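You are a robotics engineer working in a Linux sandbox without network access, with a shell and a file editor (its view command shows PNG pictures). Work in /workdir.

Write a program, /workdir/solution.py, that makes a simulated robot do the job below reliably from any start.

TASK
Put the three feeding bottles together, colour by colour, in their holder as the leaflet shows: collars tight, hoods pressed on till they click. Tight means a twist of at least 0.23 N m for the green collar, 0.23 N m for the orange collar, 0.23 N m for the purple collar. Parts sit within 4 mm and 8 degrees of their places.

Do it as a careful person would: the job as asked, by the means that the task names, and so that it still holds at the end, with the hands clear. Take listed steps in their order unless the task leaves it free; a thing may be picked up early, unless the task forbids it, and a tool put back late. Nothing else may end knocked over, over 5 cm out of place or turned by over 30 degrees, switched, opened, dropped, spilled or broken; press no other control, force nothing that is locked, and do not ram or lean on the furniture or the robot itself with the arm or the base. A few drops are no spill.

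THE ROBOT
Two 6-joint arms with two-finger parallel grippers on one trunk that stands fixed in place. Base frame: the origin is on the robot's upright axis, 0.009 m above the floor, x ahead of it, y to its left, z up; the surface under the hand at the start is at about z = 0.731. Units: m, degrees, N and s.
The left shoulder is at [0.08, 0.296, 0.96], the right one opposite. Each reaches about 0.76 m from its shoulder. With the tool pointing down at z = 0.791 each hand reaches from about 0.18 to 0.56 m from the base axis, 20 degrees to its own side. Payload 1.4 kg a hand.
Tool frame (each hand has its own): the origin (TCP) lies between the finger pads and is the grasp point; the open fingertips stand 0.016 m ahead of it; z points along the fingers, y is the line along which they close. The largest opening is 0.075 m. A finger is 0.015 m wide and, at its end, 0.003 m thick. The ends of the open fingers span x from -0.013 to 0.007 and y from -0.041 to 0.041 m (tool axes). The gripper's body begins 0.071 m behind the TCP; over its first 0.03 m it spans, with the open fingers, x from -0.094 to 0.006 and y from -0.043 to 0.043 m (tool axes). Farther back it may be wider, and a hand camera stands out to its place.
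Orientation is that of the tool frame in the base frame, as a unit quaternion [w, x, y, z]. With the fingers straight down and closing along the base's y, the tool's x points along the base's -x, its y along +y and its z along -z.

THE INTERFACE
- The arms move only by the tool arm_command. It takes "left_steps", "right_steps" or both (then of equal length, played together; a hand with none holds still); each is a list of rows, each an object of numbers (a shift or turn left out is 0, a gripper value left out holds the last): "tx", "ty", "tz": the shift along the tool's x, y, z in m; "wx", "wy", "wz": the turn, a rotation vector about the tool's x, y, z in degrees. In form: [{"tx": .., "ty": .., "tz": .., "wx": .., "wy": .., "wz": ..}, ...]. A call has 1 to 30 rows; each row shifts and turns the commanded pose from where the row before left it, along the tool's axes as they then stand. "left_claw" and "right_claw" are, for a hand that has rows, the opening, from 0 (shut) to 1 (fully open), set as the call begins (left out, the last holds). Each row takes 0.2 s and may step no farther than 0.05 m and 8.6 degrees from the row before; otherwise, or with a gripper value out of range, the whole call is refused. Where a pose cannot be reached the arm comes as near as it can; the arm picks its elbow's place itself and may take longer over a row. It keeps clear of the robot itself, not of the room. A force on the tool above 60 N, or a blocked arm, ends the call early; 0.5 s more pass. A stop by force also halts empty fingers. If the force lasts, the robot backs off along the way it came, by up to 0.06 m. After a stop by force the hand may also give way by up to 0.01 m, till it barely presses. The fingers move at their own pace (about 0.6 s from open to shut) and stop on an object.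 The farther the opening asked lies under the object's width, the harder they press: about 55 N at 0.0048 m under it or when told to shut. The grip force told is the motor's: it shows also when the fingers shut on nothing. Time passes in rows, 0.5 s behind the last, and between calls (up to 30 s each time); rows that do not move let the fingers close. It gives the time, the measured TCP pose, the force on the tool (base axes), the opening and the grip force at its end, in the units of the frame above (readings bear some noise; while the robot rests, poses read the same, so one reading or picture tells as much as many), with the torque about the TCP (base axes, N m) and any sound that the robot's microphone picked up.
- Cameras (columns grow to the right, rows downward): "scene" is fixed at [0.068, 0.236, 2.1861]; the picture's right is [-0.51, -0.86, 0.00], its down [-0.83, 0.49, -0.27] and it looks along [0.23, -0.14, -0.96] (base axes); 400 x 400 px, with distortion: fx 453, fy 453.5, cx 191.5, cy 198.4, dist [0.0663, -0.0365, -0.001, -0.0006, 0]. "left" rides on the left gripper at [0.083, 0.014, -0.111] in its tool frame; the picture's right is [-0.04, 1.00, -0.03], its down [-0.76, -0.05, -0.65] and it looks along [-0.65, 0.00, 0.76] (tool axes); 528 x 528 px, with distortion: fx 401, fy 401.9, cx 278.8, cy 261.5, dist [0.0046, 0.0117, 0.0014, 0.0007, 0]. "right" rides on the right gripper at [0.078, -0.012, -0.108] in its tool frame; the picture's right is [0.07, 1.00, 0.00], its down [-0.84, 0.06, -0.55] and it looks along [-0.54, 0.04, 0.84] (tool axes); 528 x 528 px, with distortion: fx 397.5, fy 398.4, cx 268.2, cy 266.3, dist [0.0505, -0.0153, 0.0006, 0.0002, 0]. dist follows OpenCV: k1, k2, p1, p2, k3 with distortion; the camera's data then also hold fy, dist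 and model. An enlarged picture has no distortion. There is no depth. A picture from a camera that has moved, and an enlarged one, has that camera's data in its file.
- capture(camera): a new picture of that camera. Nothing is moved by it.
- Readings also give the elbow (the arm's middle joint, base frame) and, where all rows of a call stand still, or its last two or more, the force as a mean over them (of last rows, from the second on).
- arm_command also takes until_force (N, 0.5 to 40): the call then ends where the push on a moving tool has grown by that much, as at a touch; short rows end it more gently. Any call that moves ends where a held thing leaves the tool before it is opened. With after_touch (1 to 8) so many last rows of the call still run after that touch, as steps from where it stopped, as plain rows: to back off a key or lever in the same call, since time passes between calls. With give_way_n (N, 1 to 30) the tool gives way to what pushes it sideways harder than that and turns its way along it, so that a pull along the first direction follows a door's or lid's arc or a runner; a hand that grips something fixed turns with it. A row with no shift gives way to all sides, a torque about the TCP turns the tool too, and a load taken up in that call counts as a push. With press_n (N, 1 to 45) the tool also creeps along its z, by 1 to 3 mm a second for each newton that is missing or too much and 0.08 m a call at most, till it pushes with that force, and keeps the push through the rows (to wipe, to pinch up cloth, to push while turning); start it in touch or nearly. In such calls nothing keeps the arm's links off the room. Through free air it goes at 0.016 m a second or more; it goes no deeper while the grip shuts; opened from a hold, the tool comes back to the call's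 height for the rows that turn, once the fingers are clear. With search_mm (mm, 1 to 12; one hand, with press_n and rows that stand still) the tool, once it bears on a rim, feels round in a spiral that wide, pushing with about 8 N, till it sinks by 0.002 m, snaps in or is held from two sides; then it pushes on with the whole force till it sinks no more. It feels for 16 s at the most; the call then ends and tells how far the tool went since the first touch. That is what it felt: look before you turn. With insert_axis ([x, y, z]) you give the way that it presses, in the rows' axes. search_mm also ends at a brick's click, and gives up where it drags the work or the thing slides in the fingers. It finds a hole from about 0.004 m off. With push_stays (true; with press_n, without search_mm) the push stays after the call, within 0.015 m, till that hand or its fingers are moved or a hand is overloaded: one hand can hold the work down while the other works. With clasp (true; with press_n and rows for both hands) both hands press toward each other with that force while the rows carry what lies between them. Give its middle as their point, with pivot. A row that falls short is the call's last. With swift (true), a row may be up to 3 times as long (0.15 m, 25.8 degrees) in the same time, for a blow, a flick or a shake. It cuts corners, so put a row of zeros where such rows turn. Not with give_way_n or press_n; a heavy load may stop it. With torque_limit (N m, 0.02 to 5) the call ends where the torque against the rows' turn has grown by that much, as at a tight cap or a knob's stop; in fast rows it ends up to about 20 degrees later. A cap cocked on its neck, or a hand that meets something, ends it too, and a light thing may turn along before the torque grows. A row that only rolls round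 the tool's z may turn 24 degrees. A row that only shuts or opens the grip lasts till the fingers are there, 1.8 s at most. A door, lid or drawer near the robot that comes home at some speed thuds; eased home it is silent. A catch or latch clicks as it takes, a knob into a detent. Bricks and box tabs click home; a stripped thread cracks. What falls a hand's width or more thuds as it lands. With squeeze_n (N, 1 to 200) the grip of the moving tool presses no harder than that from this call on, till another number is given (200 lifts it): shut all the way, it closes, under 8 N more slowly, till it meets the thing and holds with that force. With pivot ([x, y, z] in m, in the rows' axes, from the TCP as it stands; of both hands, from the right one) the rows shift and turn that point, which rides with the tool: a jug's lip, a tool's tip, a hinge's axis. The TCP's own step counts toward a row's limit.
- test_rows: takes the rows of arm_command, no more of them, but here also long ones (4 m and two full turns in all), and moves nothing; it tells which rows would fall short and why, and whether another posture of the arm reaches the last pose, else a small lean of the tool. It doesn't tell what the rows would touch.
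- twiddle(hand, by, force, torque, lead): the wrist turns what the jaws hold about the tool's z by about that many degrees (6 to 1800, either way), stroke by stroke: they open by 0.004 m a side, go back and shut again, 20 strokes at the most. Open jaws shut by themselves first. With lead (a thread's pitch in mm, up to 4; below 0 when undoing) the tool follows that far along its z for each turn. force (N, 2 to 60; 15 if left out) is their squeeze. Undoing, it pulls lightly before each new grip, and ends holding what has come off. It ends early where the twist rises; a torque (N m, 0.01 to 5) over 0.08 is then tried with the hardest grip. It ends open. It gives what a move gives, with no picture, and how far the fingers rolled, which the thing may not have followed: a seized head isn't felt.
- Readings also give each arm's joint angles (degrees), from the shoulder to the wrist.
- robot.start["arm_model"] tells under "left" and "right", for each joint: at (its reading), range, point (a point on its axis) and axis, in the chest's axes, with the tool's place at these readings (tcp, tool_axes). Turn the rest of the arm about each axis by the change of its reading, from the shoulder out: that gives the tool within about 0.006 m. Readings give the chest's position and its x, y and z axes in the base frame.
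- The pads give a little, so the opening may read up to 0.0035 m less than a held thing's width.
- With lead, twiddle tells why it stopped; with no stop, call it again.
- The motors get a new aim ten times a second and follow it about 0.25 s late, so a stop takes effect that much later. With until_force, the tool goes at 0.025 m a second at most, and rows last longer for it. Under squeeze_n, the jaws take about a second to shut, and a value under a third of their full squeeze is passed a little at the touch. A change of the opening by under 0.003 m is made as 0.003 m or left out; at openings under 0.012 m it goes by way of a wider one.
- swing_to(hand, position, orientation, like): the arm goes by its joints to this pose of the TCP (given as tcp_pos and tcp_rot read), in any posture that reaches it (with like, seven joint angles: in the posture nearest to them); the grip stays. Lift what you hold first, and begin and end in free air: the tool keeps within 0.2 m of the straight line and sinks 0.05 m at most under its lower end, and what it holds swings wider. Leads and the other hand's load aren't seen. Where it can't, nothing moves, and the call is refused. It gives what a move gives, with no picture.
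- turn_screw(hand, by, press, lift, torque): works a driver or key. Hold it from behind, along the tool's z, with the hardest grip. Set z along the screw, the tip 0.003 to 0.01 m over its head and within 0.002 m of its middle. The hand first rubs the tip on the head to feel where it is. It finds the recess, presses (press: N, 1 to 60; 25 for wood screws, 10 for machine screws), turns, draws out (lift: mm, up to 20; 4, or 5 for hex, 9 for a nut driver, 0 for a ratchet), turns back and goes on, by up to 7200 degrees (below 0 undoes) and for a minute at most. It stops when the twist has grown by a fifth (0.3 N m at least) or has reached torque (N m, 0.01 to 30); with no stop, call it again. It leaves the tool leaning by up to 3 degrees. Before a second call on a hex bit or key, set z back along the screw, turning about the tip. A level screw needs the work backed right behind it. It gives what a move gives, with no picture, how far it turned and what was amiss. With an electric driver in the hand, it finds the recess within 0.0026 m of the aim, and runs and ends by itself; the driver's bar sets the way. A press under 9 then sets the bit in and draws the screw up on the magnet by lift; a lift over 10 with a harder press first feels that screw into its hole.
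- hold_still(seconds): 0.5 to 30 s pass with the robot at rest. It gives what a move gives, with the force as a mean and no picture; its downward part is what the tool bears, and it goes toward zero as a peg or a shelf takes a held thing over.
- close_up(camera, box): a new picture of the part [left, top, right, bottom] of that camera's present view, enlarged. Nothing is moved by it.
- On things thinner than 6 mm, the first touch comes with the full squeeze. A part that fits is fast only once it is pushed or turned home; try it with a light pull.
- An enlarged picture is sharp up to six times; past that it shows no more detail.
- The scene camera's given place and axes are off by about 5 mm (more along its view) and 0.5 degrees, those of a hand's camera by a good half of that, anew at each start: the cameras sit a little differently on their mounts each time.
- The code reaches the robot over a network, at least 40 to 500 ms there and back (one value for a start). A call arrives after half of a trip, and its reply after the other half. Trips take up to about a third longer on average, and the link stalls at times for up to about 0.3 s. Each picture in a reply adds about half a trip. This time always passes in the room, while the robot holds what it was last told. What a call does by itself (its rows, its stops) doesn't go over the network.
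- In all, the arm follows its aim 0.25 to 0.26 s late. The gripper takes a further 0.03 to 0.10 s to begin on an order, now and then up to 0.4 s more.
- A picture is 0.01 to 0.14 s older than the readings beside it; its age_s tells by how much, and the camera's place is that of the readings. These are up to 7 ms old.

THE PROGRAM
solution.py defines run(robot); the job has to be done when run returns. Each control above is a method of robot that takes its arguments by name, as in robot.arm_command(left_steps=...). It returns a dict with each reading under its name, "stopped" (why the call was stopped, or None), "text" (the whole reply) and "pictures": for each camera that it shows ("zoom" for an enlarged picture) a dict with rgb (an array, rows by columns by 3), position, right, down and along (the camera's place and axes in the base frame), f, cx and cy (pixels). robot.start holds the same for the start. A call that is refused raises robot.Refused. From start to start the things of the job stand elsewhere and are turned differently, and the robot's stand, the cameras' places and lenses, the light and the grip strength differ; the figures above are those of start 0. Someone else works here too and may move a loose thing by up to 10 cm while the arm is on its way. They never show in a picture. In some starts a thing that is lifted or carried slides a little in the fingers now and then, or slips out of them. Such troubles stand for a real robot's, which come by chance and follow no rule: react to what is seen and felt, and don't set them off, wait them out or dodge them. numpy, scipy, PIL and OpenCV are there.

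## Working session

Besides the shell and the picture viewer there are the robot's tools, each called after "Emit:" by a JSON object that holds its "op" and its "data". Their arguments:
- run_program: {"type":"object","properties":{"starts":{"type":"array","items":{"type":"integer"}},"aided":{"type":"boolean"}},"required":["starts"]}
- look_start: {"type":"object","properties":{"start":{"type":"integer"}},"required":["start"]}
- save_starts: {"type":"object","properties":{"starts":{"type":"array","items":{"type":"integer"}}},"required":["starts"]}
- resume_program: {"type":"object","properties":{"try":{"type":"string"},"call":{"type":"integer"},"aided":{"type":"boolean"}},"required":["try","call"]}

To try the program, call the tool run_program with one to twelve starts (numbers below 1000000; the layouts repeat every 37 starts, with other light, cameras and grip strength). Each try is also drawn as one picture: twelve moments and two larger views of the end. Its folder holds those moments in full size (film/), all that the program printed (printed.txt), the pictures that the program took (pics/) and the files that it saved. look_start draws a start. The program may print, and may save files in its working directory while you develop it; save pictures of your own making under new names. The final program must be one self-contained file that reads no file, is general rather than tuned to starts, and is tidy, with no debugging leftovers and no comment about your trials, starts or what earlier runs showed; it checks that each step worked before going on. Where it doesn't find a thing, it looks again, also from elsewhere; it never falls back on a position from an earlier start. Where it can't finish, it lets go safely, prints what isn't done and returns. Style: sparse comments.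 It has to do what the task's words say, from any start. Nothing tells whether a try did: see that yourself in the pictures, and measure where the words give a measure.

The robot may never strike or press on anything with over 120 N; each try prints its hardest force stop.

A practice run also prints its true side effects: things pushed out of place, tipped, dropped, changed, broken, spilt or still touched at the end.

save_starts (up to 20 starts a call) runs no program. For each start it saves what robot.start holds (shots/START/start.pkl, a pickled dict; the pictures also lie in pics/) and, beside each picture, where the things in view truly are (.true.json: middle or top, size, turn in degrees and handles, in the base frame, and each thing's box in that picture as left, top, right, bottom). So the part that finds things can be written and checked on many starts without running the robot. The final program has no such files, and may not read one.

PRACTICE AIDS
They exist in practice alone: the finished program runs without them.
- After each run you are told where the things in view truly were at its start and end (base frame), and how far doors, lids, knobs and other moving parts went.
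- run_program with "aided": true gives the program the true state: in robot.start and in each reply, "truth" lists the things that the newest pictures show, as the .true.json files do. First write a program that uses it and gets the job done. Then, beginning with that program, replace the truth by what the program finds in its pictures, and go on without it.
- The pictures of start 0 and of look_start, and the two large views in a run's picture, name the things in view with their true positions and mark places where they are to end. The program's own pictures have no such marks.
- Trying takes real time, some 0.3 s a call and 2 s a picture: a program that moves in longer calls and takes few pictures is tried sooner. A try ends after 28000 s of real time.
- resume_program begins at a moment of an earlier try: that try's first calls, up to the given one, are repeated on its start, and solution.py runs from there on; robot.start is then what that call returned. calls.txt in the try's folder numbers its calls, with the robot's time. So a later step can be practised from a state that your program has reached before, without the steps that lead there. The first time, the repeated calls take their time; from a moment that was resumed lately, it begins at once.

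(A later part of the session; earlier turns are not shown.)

```bash
cd /workdir; for r in 031_start7 031_start0 031_start20; do echo == $r; ./L $r | awk '/plan .* hood/{f=1} f' | grep -E "push|press|heard|TROUBLE|plan|misfit" | cut -c1-150 | head -60; done
```

```text
== 031_start7
[678 1654.5] plan green hood 1.5625
[698 1713.5] push 0 err [0. 1.08 4.43] [0.3 -0.1 0.1] gap 0.022 F [-1.2 0.1 4.8] M [-0.09 0.06 0.01] open 46.4 34.3
[700 1716.5] press 10 err [-0.29 1.48 3.71] [0.3 0. 0.2] gap 0.050 F [0. 0.3 10.7] M [-0.15 0.11 0.] open 46.3 60.0
[701 1718.0] press 16 err [-1.17 1.07 2.2] [0.1 0. 0.2] gap 0.077 F [0.6 0.1 14.9] M [-0.26 0.11 0.03] open 46.3 59.1
[702 1719.6] press 24 err [-3.59 -0.45 -0.47] [-0.4 0.6 0.3] gap 0.111 F [-0.8 -0.2 22.6] M [-0.29 0.24 0.06] open 46.3 59.2
[703 1721.2] press 32 err [-5.4 -2.3 -7.3] [-1.2 1.4 0.2] gap 0.141 F [0.2 0.5 29.5] M [-0.45 0.19 0.] open 46.3 59.3
[704 1722.8] press 40 err [-5.7 -2.7 -8.9] [-1.3 1.3 0.3] gap 0.174 F [0.5 1.3 34.7] M [-0.42 0.21 -0.02] open 46.3 59.4
[705 1724.3] press 48 err [-5.3 -3.2 -10.2] [-1.4 1.5 0.2] gap 0.198 F [-0.4 1.5 40.1] M [-0.39 0.09 0.02] open 46.4 59.1
[710 1735.0] misfit green hood 0.4732 0.955 [-0.15 -1.01 1.] [0.657 0.869 -0.]
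[710 1735.0] TROUBLE the green hood doesnt seem to sit right
[717 1748.0] misfit green hood 0.4226 1.0 [0.546 -0.533 -0.797] [-0.205 0.89 0.]
[720 1752.1] misfit green hood 0.5259 1.0 [0.35 -0.41 -1.91] [-1.08 0.14 0.]
[725 1762.3] misfit orange closed bottle 0.8909 0.8809 [-0.032 0.089 -0.211] [-0.013 -0.21 0.]
[728 1765.3] misfit purple closed bottle 0.9222 0.8809 [-0.044 0.07 -0.048] [-0.046 -0.235 0.]
[728 1765.3] plan orange hood 1.3469
[748 1821.0] push 0 err [-0.8 0.12 4.16] [0.2 0. 0.1] gap 0.015 F [0.6 -0.4 4.3] M [-0.01 0.06 0.02] open 46.2 35.0
[750 1823.8] press 10 err [-1.07 -0.38 3.43] [-0. 0.2 0.1] gap 0.037 F [0.1 0.4 9.7] M [0.01 0.15 0.] open 46.0 59.2
[751 1825.3] >> arm_command None [heard: thud]
[751 1825.3] press 16 err [-2.72 -1.79 2.57] [-0.2 0.7 -0.] gap 0.057 F [-0.9 -1.2 15.9] M [0.02 0.28 0.] open 46.0 59.0
[752 1826.9] press 24 err [-6.7 -2.7 -0.4] [-0.4 1.6 0.2] gap 0.082 F [0. -0.5 23.5] M [0.05 0.36 0.01] open 46.0 58.7
[753 1828.5] press 32 err [-9.1 -3.1 -5.9] [-0.6 2.5 0.3] gap 0.105 F [1.4 -0.1 29.7] M [0.13 0.3 0.04] open 46.0 58.8
[754 1830.1] >> arm_command None [heard: snap]
[754 1830.1] press 40 err [-6.2 -4.1 -12.] [-1.3 2.1 0.3] gap 0.129 F [0.4 2.2 36.4] M [-0.3 0.01 0.02] open 46.0 59.8
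[759 1840.2] misfit orange hood 0.81 1.0 [0.128 -0.975 0.24] [-1.38 -1.02 0.]
[759 1840.2] plan purple hood 0.6523
[778 1894.2] push 0 err [-1.78 -1.14 4.7] [-0.2 -0.4 -0.] gap 0.014 F [-0.3 -0.6 5.7] M [-0.11 0. 0.03] open 46.7 34.3
[780 1896.9] press 10 err [-2.06 -1.95 4.] [-0.3 -0.3 -0.1] gap 0.030 F [-0.3 -1. 8.2] M [-0.13 0.04 0.01] open 46.6 60.3
[781 1898.5] press 16 err [-2.15 -1.65 3.57] [-0.4 -0.1 -0.] gap 0.047 F [-1.4 -1.5 15.1] M [-0.26 0.08 0.01] open 46.6 59.7
[782 1900.1] press 24 err [-2.23 -1.63 2.54] [-0.8 0.1 -0.] gap 0.069 F [-1. 0. 24.] M [-0.36 0.13 0.] open 46.6 59.9
[783 1901.6] press 32 err [-4.32 -3.66 -3.3] [-1.2 1.1 -0.] gap 0.085 F [-0.2 0.9 29.4] M [-0.38 0.06 -0.01] open 46.6 60.2
[784 1903.2] press 40 err [-4.91 -3.15 -4.41] [-1.3 1.2 -0.] gap 0.106 F [-1. 0.8 36.1] M [-0.43 0.02 0.03] open 46.6 60.2
[785 1904.8] press 48 err [-3.9 -2.3 -5.7] [-1.2 0.8 0.1] gap 0.128 F [-0.4 1.5 42.] M [-0.55 -0.1 -0.03] open 46.6 59.5
[790 1915.1] misfit purple hood 0.8768 1.0 [-0.05 0.23 -1.83] [-0.477 -0.66 0.]
[797 1928.0] misfit green hood 0.287 1.0 [0.18 0.08 -2.1] [-0.443 0.102 0.]
[800 1932.1] misfit green hood 0.2239 1.0 [0.04 0.45 -2.86] [-0.021 0.153 0.]
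[803 1937.2] misfit green hood 0.2235 1.0 [0.24 0.21 -2.94] [0.028 0.015 -0.]
[808 1947.5] misfit orange hood 0.8457 1.0 [-0.338 -0.859 0.335] [1.09 -0.84 0.]
[811 1950.4] misfit purple hood 0.8132 1.0 [0.12 0.19 -3.85] [0.917 -0.388 0.]
[878 2111.6] plan green hood 1.2
[901 2181.5] push 0 err [-0.843 0.069 -0.23] [-0. -0.1 -0.] gap 0.014 F [0.3 0.2 2.2] M [-0.03 -0.01 -0.01] open 46.2 34.6
[903 2184.3] press 10 err [-1.13 0.17 -1.23] [0. 0. -0.1] gap 0.039 F [-1.4 1. 5.7] M [-0.01 -0.03 0.] open 45.9 58.8
[904 2185.8] press 16 err [-1.91 0.48 -2.71] [0.3 0.3 -0.1] gap 0.064 F [-1.4 1.5 13.2] M [-0.03 -0.04 -0.01] open 45.9 58.2
[905 2187.4] press 24 err [-2.88 1.49 -4.38] [0.6 0.7 -0.2] gap 0.095 F [-2.2 1.3 21.5] M [-0.02 -0.07 0.01] open 45.9 59.1
[906 2189.0] press 32 err [-5.3 3. -12.3] [1.5 1.8 -0.2] gap 0.120 F [-1.2 1.3 26.8] M [-0.1 -0.12 -0.01] open 45.9 58.5
[907 2190.6] press 40 err [-5.7 3.5 -13.9] [1.5 1.9 -0.2] gap 0.150 F [-2.7 1.8 33.6] M [-0.09 -0.15 0.03] open 45.9 58.6
[908 2192.1] >> arm_command None [heard: snap]
[908 2192.1] press 48 err [-5.9 4.1 -16.4] [1.8 2.2 -0.2] gap 0.178 F [-0.2 -0.3 39.3] M [-0.18 -0.31 -0.01] open 45.9 58.7
[913 2202.5] misfit green hood 0.8939 1.0 [0.03 -0.36 -1.21] [-1.39 -1.73 0.]
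[918 2208.2] misfit green hood 0.8939 1.0 [-0.22 -0.81 -2.28] [-1.44 -0.83 0.]
[923 2218.0] misfit orange hood 0.8457 1.0 [-0.527 -0.892 0.299] [1.23 -0.7 0.]
[926 2221.2] misfit purple hood 0.8622 1.0 [0.12 0.41 -2.36] [1.47 -0.13 0.]
== 031_start0
[612 1444.8] plan green hood 5.8144
[633 1503.4] push 0 err [-0.717 0.614 -0.202] [0. 0.1 0.] gap 0.025 F [0.3 -0.3 3.5] M [0.02 0. 0.] open 46.8 31.2
[635 1506.5] press 10 err [-2.01 1.21 -1.67] [0.2 0.6 0.1] gap 0.055 F [-1.1 1.2 6.2] M [-0.05 0.04 0.02] open 46.8 54.7
[636 1508.1] press 16 err [-3.49 1.1 -3.83] [0.3 0.9 0.1] gap 0.089 F [-0.8 0.1 11.3] M [-0.03 0.04 0.] open 46.8 54.7
[637 1509.6] >> arm_command None [heard: snap]
[637 1509.6] press 24 err [-8. 2.5 -8.2] [0.5 2. 0.] gap 0.129 F [-0.5 -0.7 21.7] M [0.05 0.32 -0.01] open 46.8 55.2
[642 1519.9] misfit green hood 0.89 0.955 [-0.048 -0.11 -0.22] [0.35 -1.39 0.]
[642 1519.9] plan orange hood 4.04
[666 1585.5] push 0 err [0.7 0.69 4.3] [0.4 -0.3 0.2] gap 0.033 F [-0.6 -0.8 6.2] M [-0.03 0.08 -0.02] open 46.8 32.4
[668 1588.1] press 10 err [-0.48 0.95 2.42] [0.1 -0.2 0.1] gap 0.071 F [-1.7 -0.6 7.8] M [-0.13 0.01 0.01] open 46.4 54.2
[669 1589.6] press 16 err [-1.56 -0.26 -0.01] [-0.3 0.3 0.2] gap 0.110 F [-2.5 -0.9 14.1] M [-0.21 0.05 0.03] open 46.4 54.1
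[670 1591.2] press 24 err [-4.12 -0.93 -4.84] [-0.8 0.7 0.2] gap 0.159 F [-1.8 -2.3 22.1] M [-0.34 0.21 0.06] open 46.4 54.6
[671 1592.7] press 32 err [-5.9 -2.1 -11.9] [-1.4 1.5 0.4] gap 0.197 F [-2.1 -1.3 27.2] M [-0.38 0.2 0.04] open 46.4 54.4
[672 1594.2] press 40 err [-6.1 -2. -12.1] [-1.4 1.5 0.4] gap 0.201 F [-1.5 -1. 28.2] M [-0.32 0.26 0.] open 46.4 54.6
[673 1595.7] press 48 err [-6. -2.3 -12.7] [-1.4 1.5 0.3] gap 0.206 F [-1.8 -0.6 29.8] M [-0.41 0.34 0.01] open 46.4 54.0
[678 1606.5] misfit orange hood 0.5457 1.0 [0.3 0.07 -1.8] [-0.33 -1.23 0.]
[678 1606.5] plan purple hood 2.25
[698 1661.0] push 0 err [0.145 0.013 -0.911] [-0.1 0.3 -0.] gap 0.022 F [0.8 1.6 4.1] M [-0.09 0.03 -0.03] open 46.4 31.2
[700 1663.7] press 10 err [-0.84 0.69 -2.4] [-0.2 0.4 0.2] gap 0.050 F [0.9 1.6 7.8] M [-0.04 0.08 -0.04] open 46.4 54.4
[701 1665.2] press 16 err [-1.33 0.86 -4.2] [-0.2 0.4 0.2] gap 0.081 F [-0.1 -0.2 14.6] M [-0.09 0.17 -0.02] open 46.4 54.4
[702 1666.7] press 24 err [-2.6 0. -6.9] [-0.5 0.8 0.3] gap 0.121 F [-1.2 -1.1 21.4] M [-0.01 0.07 -0.01] open 46.4 53.9
[703 1668.3] press 32 err [-5.5 -1.8 -15.5] [-1.1 1.9 0.3] gap 0.154 F [-0.4 -1.9 25.7] M [-0.02 0. 0.01] open 46.4 53.9
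[704 1669.8] >> arm_command None [heard: snap]
[704 1669.8] press 40 err [-7.5 -2.4 -18.] [-1.4 2.4 0.4] gap 0.190 F [-0.3 0. 35.2] M [-0.34 0.5 0.] open 46.4 54.2
[709 1680.1] misfit purple hood 0.8799 1.0 [-0.09 -0.15 -1.54] [0.183 0.576 -0.]
[716 1693.0] misfit green hood 0.7776 1.0 [-0.04 -0.37 -1.75] [0.321 -0.922 0.]
[719 1695.6] misfit orange hood 0.2922 1.0 [0.39 -0.16 -0.675] [-0.731 0.467 0.]
[722 1699.5] misfit orange hood 0.4704 1.0 [0.12 2.94 3.76] [-0.768 -0.505 0.]
[725 1705.2] misfit orange hood 0.1936 0.8929 [-0. 0.86 -2.98] [-0.017 0.516 0.]
[728 1708.9] misfit purple hood 0.7776 1.0 [-0.03 -0.23 -1.36] [-0.584 0.083 0.]
[974 2224.9] TROUBLE the orange hood cant be found
[981 2240.6] misfit green hood 0.8768 1.0 [-0.05 -0.16 -1.88] [0.39 -0.807 0.]
[984 2243.4] misfit orange closed bottle 0.712 0.8753 [-0.006 0.189 -0.779] [-0.074 -0.378 0.]
[987 2246.5] misfit purple hood 0.8573 1.0 [0.04 -0.11 -1.78] [-0.498 0.57 0.]
[1197 2696.1] TROUBLE the orange hood cant be found
[1204 2711.8] misfit green hood 0.8939 1.0 [-0.08 -0.12 -1.85] [0.718 -0.4 0.]
[1207 2714.5] misfit orange closed bottle 0.6959 0.8753 [-0.01 0.29 -1.07] [-0.05 -0.39 0.]
[1210 2717.9] misfit purple hood 0.8234 1.0 [0.04 -0.09 -1.67] [-0.605 0.456 0.]
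[1474 3248.8] TROUBLE the orange hood cant be found
[1481 3264.4] misfit green hood 0.81 1.0 [-0.02 -0.12 -1.4] [0.84 -0.497 0.]
[1484 3267.1] misfit orange closed bottle 0.708 0.8726 [-0.02 0.25 -1.3] [-0.091 -0.354 0.]
[1487 3270.4] misfit purple hood 0.8573 1.0 [0.06 -0.16 -1.94] [-0.626 0.211 0.]
[1727 3774.1] TROUBLE the left arm cant get there with the orange hood
[1734 3789.8] misfit green hood 0.8264 1.0 [-0.1 -0.1 -1.58] [1.06 -0.95 0.]
[1737 3792.6] misfit orange closed bottle 0.7073 0.8726 [-0.02 0.15 -1.2] [-0.028 -0.483 0.]
[1740 3795.8] misfit purple hood 0.9096 1.0 [0.01 -0.07 -2.01] [-0.742 0.221 0.]
[1740 3795.8] TROUBLE the left arm cant get there with the orange hood
[1745 3801.7] misfit green hood 0.8313 0.9273 [0.188 -0.142 -0.471] [0.053 -0.053 0.]
[1748 3804.4] misfit orange closed bottle 0.6969 0.8753 [-0.023 0.06 -0.626] [0.04 -0.288 0.]
[1751 3807.6] misfit purple hood 0.8264 1.0 [-0.03 -0.03 -1.62] [-0.416 0.517 0.]
[1751 3807.6] TROUBLE the left arm cant get there with the orange hood
[1756 3813.4] misfit green hood 0.7825 0.9455 [0.01 -0.18 -1.21] [0.225 -0.214 0.]
[1759 3816.1] misfit orange closed bottle 0.6781 0.8753 [-0.033 0.07 -0.393] [-0.05 -0.33 0.]
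[1762 3819.3] misfit purple hood 0.8746 1.0 [0.01 -0.13 -1.43] [-0.875 0.204 0.]
[1762 3819.3] TROUBLE the left arm cant get there with the orange hood
[1767 3825.2] misfit green hood 0.889 0.9545 [0.354 -0.38 0.298] [-0.304 -0.668 0.]
[1770 3827.9] misfit orange closed bottle 0.7343 0.8719 [-0.05 0.21 -1.18] [0.037 -0.466 0.]
[1773 3831.1] misfit purple hood 0.892 1.0 [0.01 -0.11 -1.33] [-0.733 0.37 0.]
[1773 3831.1] TROUBLE the left arm cant get there with the orange hood
[1778 3836.9] misfit green hood 0.7816 0.6389 [0.23 -1.92 2.21] [1.14 -1.05 0.]
== 031_start20
[731 1786.3] plan green hood inf
[780 1921.1] push 0 err [-0.24 -0.68 4.91] [0. -0.3 -0.1] gap 0.014 F [-2.7 0.7 3.3] M [0.07 0.11 0.01] open 47.8 31.0
[782 1923.9] press 10 err [-0.63 -0.38 3.9] [0.1 -0.2 -0.] gap 0.032 F [0. -0.1 7.7] M [0.06 0.16 0.01] open 47.8 51.8
[783 1925.5] press 16 err [-1.79 1.02 1.96] [0.5 0.3 0.1] gap 0.049 F [0. -0.1 13.9] M [0.13 0.2 0.01] open 47.8 52.3
[784 1927.1] press 24 err [-0.59 1.13 -2.94] [0.4 0.3 0.1] gap 0.071 F [-1.9 0. 19.9] M [-0.01 -0.25 0.05] open 47.6 52.0
[785 1928.7] >> arm_command None [heard: snap]
[785 1928.7] press 32 err [-3.6 0.9 -8.8] [0.3 1.4 0.1] gap 0.089 F [-1.6 0.4 26.8] M [-0.02 -0.34 0.] open 47.6 51.7
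[790 1938.9] misfit green hood 0.81 1.0 [0.07 -1.73 -2.27] [-0.05 -2.13 0.]
[790 1938.9] plan orange hood 6.7289
[809 1994.8] push 0 err [0.87 -0.86 4.56] [-0.4 -0.3 0.1] gap 0.027 F [0.5 0.9 5.6] M [0.03 0.16 -0.03] open 48.1 30.9
[811 1997.6] press 10 err [0.4 -0.15 3.15] [-0.3 0. 0.2] gap 0.055 F [-0.7 -0.3 9.] M [0.01 0.12 0.05] open 47.8 52.8
[812 1999.2] press 16 err [-0.39 0.04 2.05] [-0.1 0.1 0.3] gap 0.086 F [-1.3 0.9 14.2] M [0.02 0.21 0.03] open 47.8 52.4
[813 2000.8] press 24 err [-3.68 0.05 -4.08] [-0. 1.4 0.3] gap 0.120 F [-2.4 1.6 22.9] M [0.12 0.37 -0.02] open 47.8 53.1
[814 2002.4] press 32 err [-5.3 0.4 -7.5] [0.2 1.9 0.4] gap 0.157 F [-1.1 0.4 28.7] M [0.02 0.32 -0.03] open 47.8 53.0
[815 2004.0] press 40 err [-6.5 0.5 -8.7] [0.3 2.2 0.4] gap 0.193 F [-1.2 1.6 35.2] M [0. 0.39 -0.08] open 47.8 52.5
[816 2005.6] press 48 err [-6.6 0.6 -9.4] [0.2 2.3 0.5] gap 0.203 F [-1.2 1. 38.] M [0. 0.44 -0.06] open 47.8 53.1
[821 2016.5] misfit orange hood 0.3157 0.7477 [1.36 0.65 -3.95] [-0.02 -0.099 0.]
[821 2016.5] TROUBLE the orange hood doesnt seem to sit right
[826 2025.4] misfit green hood 0.8598 1.0 [0.214 -0.486 -0.325] [0.012 0.944 -0.]
[829 2028.5] misfit orange hood 0.4526 1.0 [-1. -0.02 -2.16] [2.06 -0.02 0.]
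[832 2032.6] misfit orange hood 0.3242 1.0 [-1.77 3.69 0.69] [0.008 0.339 -0.]
[835 2038.6] misfit orange hood 0.3368 1.0 [0.8 1.6 -7.1] [-0.286 0.114 0.]
[838 2043.7] misfit purple closed bottle 0.9255 0.8824 [-0.047 0.063 0.363] [-0.062 -0.137 0.]
[926 2266.9] TROUBLE the right arm cant get there with the orange hood
[934 2283.6] misfit green hood 0.8431 1.0 [0.201 0.05 0.41] [0.134 0.387 -0.]
[937 2286.6] misfit orange closed bottle 0.8507 0.8705 [0.01 -0.05 -1.33] [0.027 -0.546 0.]
[940 2290.0] misfit purple closed bottle 0.9258 0.883 [-0.156 0.223 0.618] [-0.01 -0.192 0.]
[941 2290.0] TROUBLE the right arm cant get there with the orange hood
[946 2297.2] misfit green hood 0.8939 1.0 [0.127 -0.003 -0.513] [-0.184 0.251 0.]
[949 2300.2] misfit orange closed bottle 0.8167 0.8747 [0.01 0.05 -1.63] [0.048 -0.769 0.]
[952 2303.7] misfit purple closed bottle 0.9298 0.883 [-0.136 0.209 0.457] [-0.028 -0.184 0.]
[953 2303.7] TROUBLE the right arm cant get there with the orange hood
[958 2311.0] misfit green hood 0.9819 1.0 [0.137 0.039 -0.372] [-0.043 0.15 0.]
[961 2313.9] misfit orange closed bottle 0.7942 0.8719 [0.02 0.15 -1.52] [0.165 -0.828 0.]
[964 2317.3] misfit purple closed bottle 0.9095 0.8802 [-0.133 0.206 0.32] [-0.039 -0.226 0.]
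[965 2317.3] TROUBLE the right arm cant get there with the orange hood
[970 2324.4] misfit green hood 0.9112 1.0 [0.107 -0.006 -0.561] [-0.045 0.009 0.]
[973 2327.4] misfit orange closed bottle 0.8315 0.8747 [0.05 0.23 -1.48] [0.213 -0.752 0.]
[976 2330.8] misfit purple closed bottle 0.9378 0.8802 [-0.076 0.2 -0.156] [-0.045 -0.299 0.]
[977 2330.8] TROUBLE the right arm cant get there with the orange hood
[982 2338.1] misfit green hood 0.9286 1.0 [0.176 0.01 -0.508] [-0.17 0.083 0.]
[985 2341.1] misfit orange closed bottle 0.7912 0.8747 [0.06 0.4 -1.12] [0.097 -0.947 0.]
[988 2344.6] misfit purple closed bottle 0.9216 0.8802 [-0.054 0.194 -0.491] [-0.024 -0.251 0.]
[989 2344.6] TROUBLE the right arm cant get there with the orange hood
[994 2351.7] misfit green hood 0.9819 1.0 [0.125 -0.12 -0.539] [-0.071 -0.149 0.]
[997 2354.7] misfit orange closed bottle 0.8133 0.8774 [0.025 0.367 -0.853] [0.127 -0.797 0.]
[1000 2358.2] misfit purple closed bottle 0.9297 0.8802 [-0.049 0.139 -0.426] [-0.068 -0.202 0.]
[1001 2358.2] TROUBLE the right arm cant get there with the orange hood
[1006 2365.3] misfit green hood 0.9112 1.0 [0.119 -0.111 0.118] [-0.138 0.499 0.]
[1009 2368.3] misfit orange closed bottle 0.817 0.8774 [-0.016 0.388 -0.984] [0.054 -0.776 0.]
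[1012 2371.7] misfit purple closed bottle 0.9378 0.8802 [-0.055 0.138 -0.293] [-0.074 -0.206 0.]
[1013 2371.7] TROUBLE the right arm cant get there with the orange hood
[1018 2378.8] misfit green hood 0.9462 1.0 [0.096 -0.082 -0.113] [0.083 -0.243 0.]
[1021 2381.8] misfit orange closed bottle 0.7942 0.8747 [0.024 0.365 -0.842] [0.151 -0.771 0.]
[1024 2385.3] misfit purple closed bottle 0.9169 0.8796 [-0.056 0.128 -0.231] [-0.08 -0.182 0.]
[1025 2385.3] TROUBLE the right arm cant get there with the orange hood
[1030 2392.4] misfit green hood 0.9112 1.0 [0.119 -0.041 0.204] [-0.104 0.351 0.]
[1033 2395.4] misfit orange closed bottle 0.7938 0.8747 [0.04 0.47 -1.2] [0.194 -0.9 0.]
[1036 2398.9] misfit purple closed bottle 0.9218 0.883 [-0.048 0.232 -0.47] [-0.022 -0.345 0.]
[1037 2398.9] TROUBLE the right arm cant get there with the orange hood
```

```bash
cd /workdir; ls runs | tr '\n' ' '; for r in $(ls runs | grep -E "^0(2[0-9]|30)"); do n=$(grep -c "press " runs/$r/log.txt); [ $n -gt 0 ] && { echo == $r; ./L $r | grep -B6 -E " press (8|10) " | grep -E "push|press" | cut -c1-130 | head -14; }; done
```

```text
002_start1 004_start5 005_start5 006_start5 007_start12 007_start3 007_start7 008_start12 009_start12 009_start19 009_start34 010_start12 010_start36 010_start7 011_start12 012_start12 013_start12 014_start12 015_start12 016_start12 016_start7 017_start12 018_start12 019_start12 020_start12 021_start12 022_start12 023_start12 024_start0 024_start12 024_start19 024_start20 024_start36 024_start7 025_start0 025_start10 025_start12 025_start19 025_start20 025_start36 025_start7 025_start9 026_start0 026_start12 026_start19 026_start20 026_start36 026_start7 027_start36 028_start36 029_start7 030_start7 031_start0 031_start18 031_start19 031_start20 031_start28 031_start7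 toy0 toy10 toy12 toy19 toy20 toy23 toy28 toy36 toy5 toy7 toy9 == 021_start12
== 026_start12
[552 1398.7] push 0 err [-0.96 -0.16 -1.38] [-0.4 -0.1 0.1] gap 0.022 F [0.5 0.1 3.8] M [-0.07 0.03 0.01] open 51.9 31.3
[554 1401.6] press 10 err [-1.26 -1.2 -3.01] [-0.5 -0. 0.] gap 0.051 F [0.6 -0.7 5.6] M [-0.05 0.08 0.03] open 51.9 54.8
[596 1520.3] push 0 err [-0.78 -2.3 0.22] [-0.2 0.2 -0.] gap 0.016 F [-0.2 0. 5.] M [-0.08 0.05 0.02] open 51.9 32.0
[598 1523.2] press 10 err [-2.03 -2.03 -1.54] [-0.4 0.3 0.1] gap 0.041 F [-1.8 -1.1 7.3] M [-0.08 0.04 -0.03] open 51.9 54.8
[627 1603.0] push 0 err [-1.08 0.19 -0.17] [0. 0.2 -0.1] gap 0.011 F [-0.6 0.3 4.2] M [-0.04 0.02 0.02] open 52.1 30.9
[629 1605.8] press 10 err [-1.55 0.57 -1.16] [-0. 0.3 0.] gap 0.032 F [-0.2 -0.3 5.1] M [0. 0.02 0.01] open 51.9 54.8
== 026_start20
[817 1876.2] push 0 err [-0.82 0.13 -1.24] [0.1 0.1 -0.] gap 0.009 F [0.4 0.4 3.7] M [0.03 0.02 0.02] open 47.8 31.5
[819 1879.1] press 10 err [-1.31 -0.37 -1.95] [0.1 0.2 -0.1] gap 0.029 F [-1.5 0.1 6.6] M [-0.05 0.04 -0.01] open 47.8 52.2
[846 1948.9] push 0 err [-0.658 -0.659 -0.018] [-0.1 0.3 -0.3] gap 0.024 F [-1.2 0.2 4.1] M [-0.01 0.06 -0.02] open 48.1 32.0
[848 1951.7] press 10 err [-1.33 -0.26 -1.22] [0. 0.6 -0.4] gap 0.055 F [-1.3 -0.5 7.2] M [0.04 0.01 -0.04] open 48.1 52.9
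[891 2067.6] push 0 err [1.75 -1.37 -0.28] [-0.1 -0.4 -0.] gap 0.023 F [0.7 -0.2 4.1] M [-0.02 -0.07 0.] open 47.6 31.0
[893 2070.4] press 10 err [0.96 -0.97 -1.07] [-0.1 -0.3 -0.] gap 0.050 F [-0.4 0.5 5.] M [-0.05 -0.1 0.] open 47.6 52.5
== 026_start36
[583 1420.5] push 0 err [-0.19 0.89 -1.57] [-0.4 0.3 -0.] gap 0.024 F [1.5 1.2 5.1] M [-0.08 0.07 0.03] open 51.7 33.1
[585 1423.3] press 10 err [-1.48 -0.73 -3.91] [-0.7 0.5 0.] gap 0.051 F [0.9 1. 11.4] M [-0.24 0.22 0.01] open 51.5 58.6
[645 1593.5] push 0 err [-0.87 -2.12 -0.04] [-0.2 0.3 0.1] gap 0.015 F [-0.1 -0.5 2.7] M [-0.02 0.02 -0.03] open 51.7 34.0
[647 1596.3] press 10 err [-1.75 -2.24 -1.52] [-0.5 0.4 0.2] gap 0.039 F [0.9 0.9 6.8] M [-0.02 0.07 0.] open 51.7 58.6
[671 1657.2] push 0 err [-0.3 -1.36 -0.13] [0.1 -0.1 -0.] gap 0.009 F [-1.7 -1.2 3.5] M [0.02 0.02 0.02] open 51.2 34.5
[673 1660.0] press 10 err [-0.58 -1.06 -1.01] [0. 0.1 -0.1] gap 0.026 F [-1.2 -0.5 6.1] M [-0.01 0.04 0.] open 51.0 57.6
```

```bash
cd /workdir; grep -n "HOW = " -A6 runs/026_start12/solution.py | cut -c1-170; awk '/def lower/,/def press_home/' runs/026_start12/solution.py | cut -c1-170; W=170 ./T 031_start7 739 748 xxx; W=170 ./T 031_start7 770 778 xxx; W=170 ./T 031_start0 655 666 xxx
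```

```text
    def lower(self, arm, where, height, marks=()):
        """Brings the load down till it bears on its place, which where() tells, and gives the tool's pose there."""
        thing = arm.load.thing
        R = self.hover(arm, thing, arm.load.T, where(), height + 0.008)
        self.regard_load(arm, self.look(arm))
        if marks and not self.sight(arm, marks):
            self.holder_lost = True
            raise Trouble(f"the place for the {thing} isn't where it was")
        p = where()
        T = pose(p, R) @ inv(arm.load.T)
        arm.glide(pose(UP * height) @ T)
        arm.settle(pose(UP * height) @ T, 0.002, 2)
        arm.settle(pose(UP * min(0.022, height / 2)) @ T, tries=2 if thing.kind == "nipple" else 1)
        arm.glide(T, 0.002)
        for size in (0, 0.002, 0.004):
            ring = [size * np.array([np.cos(a), np.sin(a), 0]) for a in np.arange(12 if size else 0) * 0.9]
            path = [arm.aim_for(pose(d) @ T, -4 * UP, p) for d in ring + [np.zeros(3)]]
            arm.follow(arm.shaken(arm.ramp(path[0], 3) + path[1:]))
            st(arm, f'push {size}', T)  #DEV
            if (arm.tool @ arm.load.T)[2, 3] < p[2] + (0.003 if thing.kind == "hood" else 0.0018):
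                return T
        self.snap(arm)  #DEV
        arm.glide(T)
        self.rise(arm, height)
        raise Trouble(f"the {thing} doesn't go down into its place")

    def release(self, arm, T):
        thing = arm.load.thing
        arm.glide(T)
        arm.load = None
        arm.jaws(self.gape(thing))
        self.rise(arm, (thing.shape.height - GRIP_HEIGHT[thing.kind]) + (0.05 if thing.kind == "collar" else 0.025))

    def spots(self):
        """Free places on the bare table between the trays."""
        bench, z = self.world.bench[:3, :3], self.world.height(TABLE)
        places = [np.r_[(self.aisle + bench @ [ahead, aside, 0])[:2], z]
                  for ahead in (0, -0.025, -0.05) for aside in (0, -0.04, 0.04)]
        return [p for p in places if all(flat(p, t.middle) > 0.09 for t in self.world.things)]

    def set_down(self, arm, p):
        thing = arm.load.thing
        T = self.lower(arm, lambda: p, 0.016)
        self.world.put(thing, pose(p), TABLE)
        self.release(arm, T)
        self.look(arm)

    def seat(self, stack, kind):
        return stack[:2][-1].p + UP * SEAT[kind] * self.world.scale

    def fetch(self, stack, kind):
        """Takes up the next part for a stack; if one arm can't do it all, it first goes by way of the table."""
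        free = [t for t in self.parts[kind] if t.colour in ("cream", stack[0].colour) and not any(t in s for s in self.stacks)]
        thing, end = min(free, key=lambda t: flat(t.p, self.left.base)), self.seat(stack, kind)
        cost, arm, held = self.plan(thing, thing.p, end)
        log('plan', thing, cost)  #DEV
        if cost > 9:
            ways = [(self.plan(thing, thing.p, p), self.plan(thing, p, end), p) for p in self.spots()]
            first, second, p = min(ways, key=lambda w: w[0][0] + w[1][0])
            log('relay', first[0], second[0], p)  #DEV
            if max(first[0], second[0]) + 3 < cost:
                self.pick(first[1], thing, first[2])
                self.set_down(first[1], p)
                cost, arm, held = self.plan(thing, thing.p, end)
        self.pick(arm, thing, held)
        return arm

    def misfit(self, view, thing):
        """How well a part is seen on its stack, and how far it is off sideways, in height and in lean."""
        others = view.others(thing)
        match = max((view.picture.fit(thing.shape, colour, view.seen(pose(UP * up) @ thing.T), others, 0.05)
                     for colour in (None, thing.colour) for up in (0, 0.003, -0.003)), key=lambda m: m.quality)
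        T, eye = view.placed(match.T), view.camera[:3, 3]
        sight = unit(apply(T, thing.shape.middle) - eye)
        aside, up, deep = np.linalg.solve(np.c_[unit(np.cross(UP, sight)), UP, sight], apply(T, thing.shape.middle) - thing.middle)
        log('misfit', thing, match.quality, match.shown, np.array([aside, up, deep]) * 1000, swing(UP, T[:3, 2]) / DEG)  #DEV
        return match.quality, abs(aside), up, np.arccos(min(T[2, 2], 1))

    def marks(self, stack):
        return stack[:0:-1] or stack + [t for s in self.stacks for t in s]

    def install(self, stack, kind):
        world = self.world
        arm = next((a for a in self.arms if a.load), None) or self.fetch(stack, kind)
        thing = arm.load.thing
        T = self.lower(arm, lambda: self.seat(stack, kind), HOVER[kind] * world.scale, self.marks(stack))
        if kind == "hood":
            self.click(arm, T)
        if kind == "bottle":
            world.put(thing, stack[0].T, HOLDER)
        else:
            world.mount(thing, stack[1], SEAT[kind])
            world.loosen([thing])
        stack.append(thing)
        self.release(arm, T)
        self.misfit(self.look(arm), thing)

    def click(self, arm, T):
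        arm.jaws(0)
        for force in (10, 16, 24, 32, 40, 48):
            reply = arm.follow(arm.ramp(arm.pressing(T, force), 4))
            st(arm, f'press {force}', T)  #DEV
            if heard(reply, "snap", "click"):
                break
        arm.follow(arm.ramp(arm.pressing(T, 3), 5))

    def wrench_plan(self, collar, p):
        """The arm, tool pose and range of turns that suit screwing at p."""
        options, turns = [], np.arange(-60, 61, 5)
        for arm in self.arms:
            for tilt in range(0, 51, 5):
                T, room, gap = self.stances(arm, collar, self.grip("collar", tilt), p, 0.01, turns)
                entry = self.stance(arm, collar, self.grip("collar", tilt), p)[0] < np.inf
                ok = np.r_[False, (room > 8) & (gap > 0.002) & entry, False]
                for i, j in np.flatnonzero(np.diff(ok)).reshape(-1, 2):
                    cost = ((tilt - 10) / 15) ** 2 + 200 / (turns[j - 1] - turns[i] + 1) + 30 * flat(p, arm.base)
                    options.append((cost, arm, tilt, turns[j - 1], turns[i]))
        if not options:
            raise Trouble(f"the {collar} is out of reach")
        return min(options, key=lambda o: o[0])[1:]

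    def tighten(self, stack):
        world, (ring, bottle, _, collar) = self.world, stack[:4]
        rise = UP * (SCREWED_DOWN - 0.001) * world.scale
        arm, tilt, first, last = self.wrench_plan(collar, bottle.p + rise)
        log('wrench', arm.name, tilt, first, last, flat(bottle.p, arm.base))  #DEV
        held = self.grip("collar", tilt)
        self.hover(arm, collar, held, bottle.p + rise, 0.065)
        self.look(arm)
        if not self.sight(arm, self.marks(stack)):
            self.holder_lost = True
            raise Trouble(f"the {bottle} isn't where it was")
        T = self.stances(arm, collar, held, bottle.p + rise, 0, [0])[0][0]
        foot = bottle.p

        def at(turn, lean=0):
            A = turned(T, UP * turn * DEG, foot)
            return pose(UP * 0.023 * np.sin(abs(lean) * DEG)) @ turned(A, np.cross(UP, A[:3, 1]) * lean * DEG, foot + UP * 0.012)

        def aim(turn, force, lean=0):
            if lean:
                return arm.aim_for(at(turn, lean), -UP * force, foot + at(turn)[:3, 1] * 0.023 * np.sign(lean))
            return arm.pressing(at(turn), force)

        def twist(a, b, force, lean=0, step=7):
            path = [aim(x, force, lean) for x in np.linspace(a, b, int(abs(a - b) / step) + 2)[1:]]
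            arm.follow(path + path[-1:] * 2)
            st(arm, f'turn {b} f{force} l{lean}', at(b, lean))  #DEV
            return arm.moment[2]

        def wring(start, force, lean, goal):
            arm.follow(arm.ramp(aim(start, force), 10))
            if lean:
                arm.follow([aim(start, force, x) for x in np.linspace(0, lean, 8)[1:]])
            best = 0
            for x in range(start, last, -4):
                best = max(best, twist(x, x - 4, force, lean, 2))
                if best > goal + 0.05:
                    break
            if lean:
                arm.follow([aim(x - 4, force, y) for y in np.linspace(lean, 0, 8)[1:]])
            return best > goal, x - 4

        arm.glide(pose(UP * 0.03) @ at(first), 0.006)
        total, push, idle, tight = 0, 18, [], False
        stages = [(52, 0), (52, 0), (52, 0), (28, 7), (28, 9), (28, -9), (28, 11)]
        while stages and not tight:
            arm.settle(at(first), 0.002)
            self.shut(arm, collar)
            arm.follow(arm.ramp(aim(first, push), 3))
            total += first - last - 3
            end = last + (20 if total > 540 else 0)
            idle.append(twist(first, end, push))
            if end > last:
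                tight, end = wring(end, *stages.pop(0), TIGHT + 0.06 + max(0.04, min(idle[:3])))
            arm.follow(arm.ramp(aim(end, 2), 8 if total > 540 else 3))
            arm.glide(at(end))
            arm.jaws(self.gape(collar))
            view = self.snap(arm)
            collar.rise += self.misfit(view, collar)[2] - self.misfit(view, stack[2])[2]
            log('total', total, 'collar at', collar.rise / world.scale * 1000); brief(str(collar), collar.colour + ' feed', 'holder')  #DEV
            collar.rise = np.clip(collar.rise, 0.087 * world.scale, 0.095 * world.scale)
            if not tight:
                arm.follow(arm.shaken([arm.aim_for(at(x)) for x in np.linspace(end, first, int((first - end) / 10) + 2)[1:]]))
        world.mount(collar, bottle, SCREWED_DOWN)
        world.loosen([t for s in self.stacks for t in s])
        self.rise(arm, 0.065)
        self.misfit(self.look(arm), collar)

    def recover(self):
        """Gets the hands clear and finds whatever has gone astray."""
        world = self.world
        for arm in self.arms:
            if arm.load:
                arm.follow([arm.aim] * 4)
                st(arm, 'recover'); self.snap(arm); brief(arm.load.thing.kind)  #DEV
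                if arm.opening < 0.5 * GRIP_WIDTH[arm.load.thing.kind]:
                    world.put(arm.load.thing, arm.tool @ arm.load.T)
                    world.remove(arm.load.thing)
                    arm.load = None
            if not arm.load and arm.tool[2, 3] < world.height(TRAY) + 0.16:
                arm.jaws(max(0.05, min(OPEN, arm.opening + 0.02)))
                self.rise(arm, 0.06)
        for thing in self.lost([t for kind in KINDS for t in self.parts[kind]]):
            if not any(arm.load and arm.load.thing is thing for arm in self.arms):
                self.hunt(thing)
                if thing.level is None:
                    checkpoint(self, 'askew')  #DEV
                    raise RuntimeError("askew")

    def attempt(self, step, *details):
        for _ in range(4):
            try:
                return step(*details)
            except Trouble as trouble:
                print(trouble)
                log('TROUBLE', trouble)  #DEV
                checkpoint(self, 'trouble')  #DEV
                self.recover()
        raise Trouble("gave up")

    def assemble(self):
        for i, kind in enumerate(KINDS):
            for stack in self.stacks:
                if len(stack) == i + 1:
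                    self.attempt(self.install, stack, kind)
            checkpoint(self, kind)  #DEV
            if kind == "collar":
                for stack in self.stacks[::-1]:
                    self.attempt(self.tighten, stack)
                checkpoint(self, 'tight')  #DEV
        for arm in self.arms:
            self.park(arm)


def centred(T):
    """A held thing's pose, brought into the plane midway between the fingers."""
    return pose(T[:3, 3] * [1, 0, 1], rot(swing(T[:3, 2], unit(T[:3, 2] * [1, 0, 1]))) @ T[:3, :3])


def heard(reply, *sounds):
    return any(line.startswith("heard") and sound in line for line in reply["text"].split("\n") for sound in sounds)


def run(robot):
    job = Job(robot)
    job.survey()
    report(job)  #DEV
    checkpoint(job, 'survey')  #DEV
    job.assemble()

import pickle, time, io, os, traceback
np.set_printoptions(precision=3, suppress=True, linewidth=220)
_LOG = open('log.txt', 'w'); _R = None
def log(*a):
    print(f'[{_R.n} {_R.clock}]', *[round(float(x), 4) if isinstance(x, (float, np.floating)) else (np.round(x, 1) if isinstance(x, np.ndarray) and np.abs(x).max() > 5 el
class Rec:
    def __init__(s, robot):
        s.r, s.n, s.clock, s.calls, s.start, s.Refused = robot, 0, 0, [], robot.start, robot.Refused
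        s.truth = robot.start.get('truth'); s.n0 = 0
    def __getattr__(s, name):
        def call(**k):
            s.n += 1
            try: r = getattr(s.r, name)(**k)
            except s.Refused as e:
                log('REFUSED', name, e); s.calls.append((name, k, e.args)); raise
            s.clock = r.get('clock', s.clock); s.truth = r.get('truth') or s.truth
            s.calls.append((name, k, {**r, 'pictures': {c: {**p, 'rgb': None} for c, p in r['pictures'].items()}}))
            extra = [l for l in r['text'].split('\n') if l and not l.startswith(('left_', 'right_', 'chest', 'clock', 'taken', 'stops so far')) and 'joints allow' not in 
            if (extra or r['stopped']) and (name != 'test_rows' or 'short' in r['text']): log('>>', name, r['stopped'], extra)
            return r
        return call
def show(view):
    view.n = _R.n
    log('view', ' '.join(f'{t.colour[0]}{t.kind[0]}:{m.quality:.2f}' + (f'/{m.miss:.1f}' if t in view.matches else f'!{m.shown:.1f}') for t, m in view.fits.items()), view
def st(arm, tag, T=None):
    t = arm.tool
    log(tag, *(('err', (t[:3, 3] - T[:3, 3]) * 1000, np.round(rotvec(t[:3, :3] @ T[:3, :3].T) / DEG, 1)) if T is not None else ()), 'gap %.3f' % np.linalg.norm((arm.tcp(a
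def brief(*names):
    out = []
    for x in _R.truth or []:
        if any(n in x['name'] for n in names): out.append(f"{x['name'].split()[-1]} {x['centre'][:2]} z{x['foot_top_z'][0]} yaw{x['yaw']} tilt{x['tilt']} ")
    if out: log('   T', *out)
_KEPT = []
def keep(cell, arm, thing, T):
    _KEPT.append((_R.n, thing.kind, thing.colour, T, arm.cal.mount, cell.world.scale, np.median(arm.cal.casts[:12], 0), arm.tool)); brief(thing.kind if thing.kind == 'nip
def truths():
    out = []
    for x in _R.truth or []:
        n = x['name'].split(); c = np.array(x['centre'])
        if n[-1] == 'holder':
            a = np.radians(x['yaw']); out += [('ring', col, c + k * .078 * x['size'][0] / .232 * np.array([np.cos(a), np.sin(a), 0]), x) for k, col in zip((-1, 0, 1), COL
        else: out.append((n[-1], n[0].replace('silicone', 'cream'), c, x))
    return out
def report(cell):
    w = cell.world; log('scale*232', w.scale * 232, [x['size'][0] for k, c, p, x in truths() if k == 'ring'][:1], 'tray z', w.height(TRAY), 'views', len(w.views), [len(v.
    for a in cell.arms:
        x = a.cal.error.x; log(a.name, 'off', x[:6] / DEG, 'base', x[6:9] * 1000, x[9:12] / DEG, 'sag', x[12:14] / DEG, 'mount', x[14:17] * 1000, x[17:] / DEG, 'tips', le
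    for t in w.things:
        ms = [v.matches[t] for v in w.views if t in v.matches]
        log(t, t.middle, len(ms), np.median([m.quality for m in ms] or [0]), np.median([m.miss for m in ms] or [0]))
class _P(pickle.Pickler):
    def persistent_id(s, o):
        if o is _R: return 'robot'
        if isinstance(o, type) and globals().get(o.__name__) is o and o.__module__ == __name__: return 'class ' + o.__name__
        if isinstance(o, Shape): return 'shape ' + [k for k, v in SHAPES.items() if v is o][0]
class _U(pickle.Unpickler):
    def persistent_load(s, i):
        return _R if i == 'robot' else globals()[i[6:]] if i[0] == 'c' else SHAPES[i[6:]]
def checkpoint(cell, tag):
    for v in cell.world.views[:-1]: v.picture.img = v.picture.free = None; v.picture.slopes = {}
    _P(open(f'ck_{_R.n}_{tag}.pkl', 'wb')).dump((cell, _R.n)); log('CHECKPOINT', tag)
def restore(path):
    cell, _R.n = _U(open(path, 'rb')).load(); _R.n0 = _R.n
    if 'Job' in globals(): cell.__class__ = Job
    for a in cell.arms:
        a.cal.__dict__.setdefault('casts', [])
        if not hasattr(a, 'sent'): a.note(_R.start); a.anchor(); a.droop = np.array([0, .1, .1, .1, 0, 0]) * DEG
    return cell
_run = run
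def run(robot):
    global _R
    _R = Rec(robot); t0 = time.process_time()
    try: (experiment if 'experiment' in globals() else _run)(_R)
    except Exception: log(traceback.format_exc()); print('CRASH')
    finally:
        log('cpu', time.process_time() - t0)
        pickle.dump(_KEPT, open('kept.pkl', 'wb'))
        pickle.dump((robot.start, _R.n0, _R.calls), open('calls.pkl', 'wb'))
[739 1793.8] hover right orange hood [0.454 -0.056 0.856] 0.0533 [30.6 41.8 68. 57.2 4.8 13.2]
[743 1801.6] view gr:0.84!0.3 gc:0.77/0.2 gh:0.27!0.4 or:0.95!0.3 oc:0.84/0.3 [0.06 0.01 0.01 0.01 0.06 -0.01]
[743 1801.6] T hood [0.452, -0.059] z0.905 yaw-35.0 tilt0 
[743 1801.6] held orange hood 0.9429 [0.166 0.237 0.397] [-1. 1.09 0.27]
[745 1808.5] settle [0.89 -0.19 -1.17] [-0.03 0.65 0.09 -0.08 -0.1 0.11]
[746 1812.5] settle [-0.992 -0.9 0.271] [-0. 0.09 0.53 -0.02 -0.15 -0.03]
[748 1821.0] push 0 err [-0.8 0.12 4.16] [0.2 0. 0.1] gap 0.015 F [0.6 -0.4 4.3] M [-0.01 0.06 0.02] open 46.2 35.0
[770 1869.2] hover right purple hood [0.443 -0.13 0.856] 0.3872 [23.8 36.2 77.4 59.6 6.9 32.2]
[774 1877.5] view gr:0.72/0.2 gc:0.77!0.0 or:0.98!0.3 oc:0.86/0.2 oh:0.00!0.0 pr:0.84!0.6 pc:0.79/0.2 [-0.01 0.03 0.02 0.01 0.04 -0.01]
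[774 1877.5] T hood [0.44, -0.132] z0.903 yaw-11.0 tilt0 
[774 1877.5] held purple hood 0.8858 [0.024 -0.191 -0.575] [0.03 -0.083 -0.005]
[776 1885.6] settle [0.341 0.921 0.524] [0.13 0.09 0.14 0.03 -0.19 -0.05]
[778 1894.2] push 0 err [-1.78 -1.14 4.7] [-0.2 -0.4 -0.] gap 0.014 F [-0.3 -0.6 5.7] M [-0.11 0. 0.03] open 46.7 34.3
[655 1553.9] shut 0.0464 gap 0.007 F [-0.6 -0.2 0.] M [0.01 0. -0.01] open 46.8 31.8
[656 1553.9] T hood [0.537, -0.238] z0.735 yaw161.0 tilt0 
[657 1557.7] hover right orange hood [0.511 0.092 0.84] 0.1139 [39.1 49. 66.9 23.5 7.8 9.3]
[661 1566.0] view gr:0.83!0.4 gc:0.80/0.2 gh:0.75!0.3 oc:0.93/0.3 [-0. 0. -0. -0.02 -0.05 0.03]
[661 1566.0] T hood [0.509, 0.083] z0.884 yaw-156.0 tilt1 
[661 1566.0] held orange hood 0.9184 [-0.09 0.03 -1.11] [-0.054 0.169 0.045]
[663 1573.1] settle [0.25 -0.277 -0.163] [-0.02 0.37 0.25 0.03 -0.07 0.16]
[664 1577.0] settle [-0.47 -0.79 1.62] [-0.01 -0.13 0.41 0.24 -0.18 -0.01]
[666 1585.5] push 0 err [0.7 0.69 4.3] [0.4 -0.3 0.2] gap 0.033 F [-0.6 -0.8 6.2] M [-0.03 0.08 -0.02] open 46.8 32.4
```

```bash
cd /workdir; for r in $(ls runs | grep -E "^0(2[4-9]|3[01])"); do ./L $r | grep -B2 -A7 -m2 "left the tool" | grep -E "left the tool|shut|hover| T " | cut -c1-135 | sed "s/^/$r /" | head -7; done; W=200 ./T 031_start28 151 160 | head -8
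```

```text
024_start12 [113 239.6] shut 0.0408 gap 0.002 F [-0.1 0.4 2.1] M [-0.02 -0.03 0.01] open 40.0 31.9
024_start12 [114 239.6] T bottle [0.412, 0.402] z0.746 yaw99.0 tilt1 
024_start12 [115 242.3] >> arm_command stopped in row 6 (left hand): the held thing left the tool; the commanded pose is now the measured one [stop
024_start12 [116 243.3] TROUBLE the left arm was stopped (stopped in row 6 (left hand): the held thing left the tool; the commanded pose is now the
024_start12 [116 243.3] hover left purple bottle [0.445 -0.045 0.751] 0.0 [-40.9 46.4 69.1 43.2 1.1 -0.9]
024_start12 [120 253.0] T bottle [0.409, 0.4] z0.746 yaw98.0 tilt0 
031_start18 [201 473.6] >> arm_command stopped in row 2 (left hand): the held thing left the tool; the commanded pose is now the measured one [stop
031_start18 [202 475.2] TROUBLE the left arm was stopped (stopped in row 2 (left hand): the held thing left the tool; the commanded pose is now the
031_start19 [358 843.0] >> arm_command stopped in row 2 (left hand): the held thing left the tool; the commanded pose is now the measured one [stop
031_start19 [359 844.6] TROUBLE the left arm was stopped (stopped in row 2 (left hand): the held thing left the tool; the commanded pose is now the
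[151 302.5] view oh:0.86/0.2 gh:0.91/0.2 gc:0.94/0.3 oc:0.82/0.2 or:0.96!0.1 ob:0.76/0.3 pr:0.76!0.6 pb:0.78/0.3 [-0.02 0.06 -0. -0.06 0. 0.02]
[151 302.5] misfit purple bottle 0.8516 0.8778 [0.001 0.262 -0.167] [-0.133 -0.203 0.]
[151 302.5] T holder [0.392, 0.164] z0.738 yaw-71.0 tilt0 bottle [0.417, 0.091] z0.746 yaw-33.0 tilt0 
[151 302.5] CHECKPOINT s1
[151 302.5] plan nipple 8.9124
[151 302.5] hover left nipple [0.202 0.415 0.743] 8.8499 [48.5 16.4 142.9 23. -1.1 32.1]
[154 311.5] >> arm_command None ["left hand out of reach, approached as far as the arm can: row 4 (row 4: the arm would meet the robots body; short by 0.003 m and 4.0 degrees)"]
[155 312.4] TROUBLE the left arm was stopped (out of reach)
```

```bash
cd /workdir; grep -l "slipped" runs/0*/log.txt; grep -h "slipped" runs/0*/log.txt | cut -c1-120; grep -c "left the tool" runs/0[23]*/log.txt | grep -v ":0"; ./L 031_start28 | grep -m2 "fall short" | cut -c1-420; grep -m1 "fall short" runs/031_start28/log.txt | cut -c1-900
```

```text
runs/031_start18/log.txt
runs/031_start19/log.txt
[422 978.4] TROUBLE the nipple slipped out of the right hand
[1076 2468.5] TROUBLE the nipple slipped out of the right hand
runs/024_start12/log.txt:2
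runs/031_start18/log.txt:3
runs/031_start19/log.txt:3
[169 330.0] >> test_rows None ["left hand would fall short: row 21 (row 21: the arm would meet the robots body; short by 0.003 m and 1.0 degrees; no clear posture reaches the last pose from here; it does with the tool turned by [-9.0, 12.0, 0.0] degrees about
[170 330.0] >> test_rows None ["left hand would fall short: row 28 (row 28: the arm would meet the robots body; short by 0.01 m and 0.0 degrees; no clear posture reaches the last pose from here; it does with the tool turned by [-9.0, 12.0, 0.0] degrees about 
[169 330.0] >> test_rows None ["left hand would fall short: row 21 (row 21: the arm would meet the robot's body; short by 0.003 m and 1.0 degrees; no clear posture reaches the last pose from here; it does with the tool turned by [-9.0, 12.0, 0.0] degrees about the base axes)"]
```

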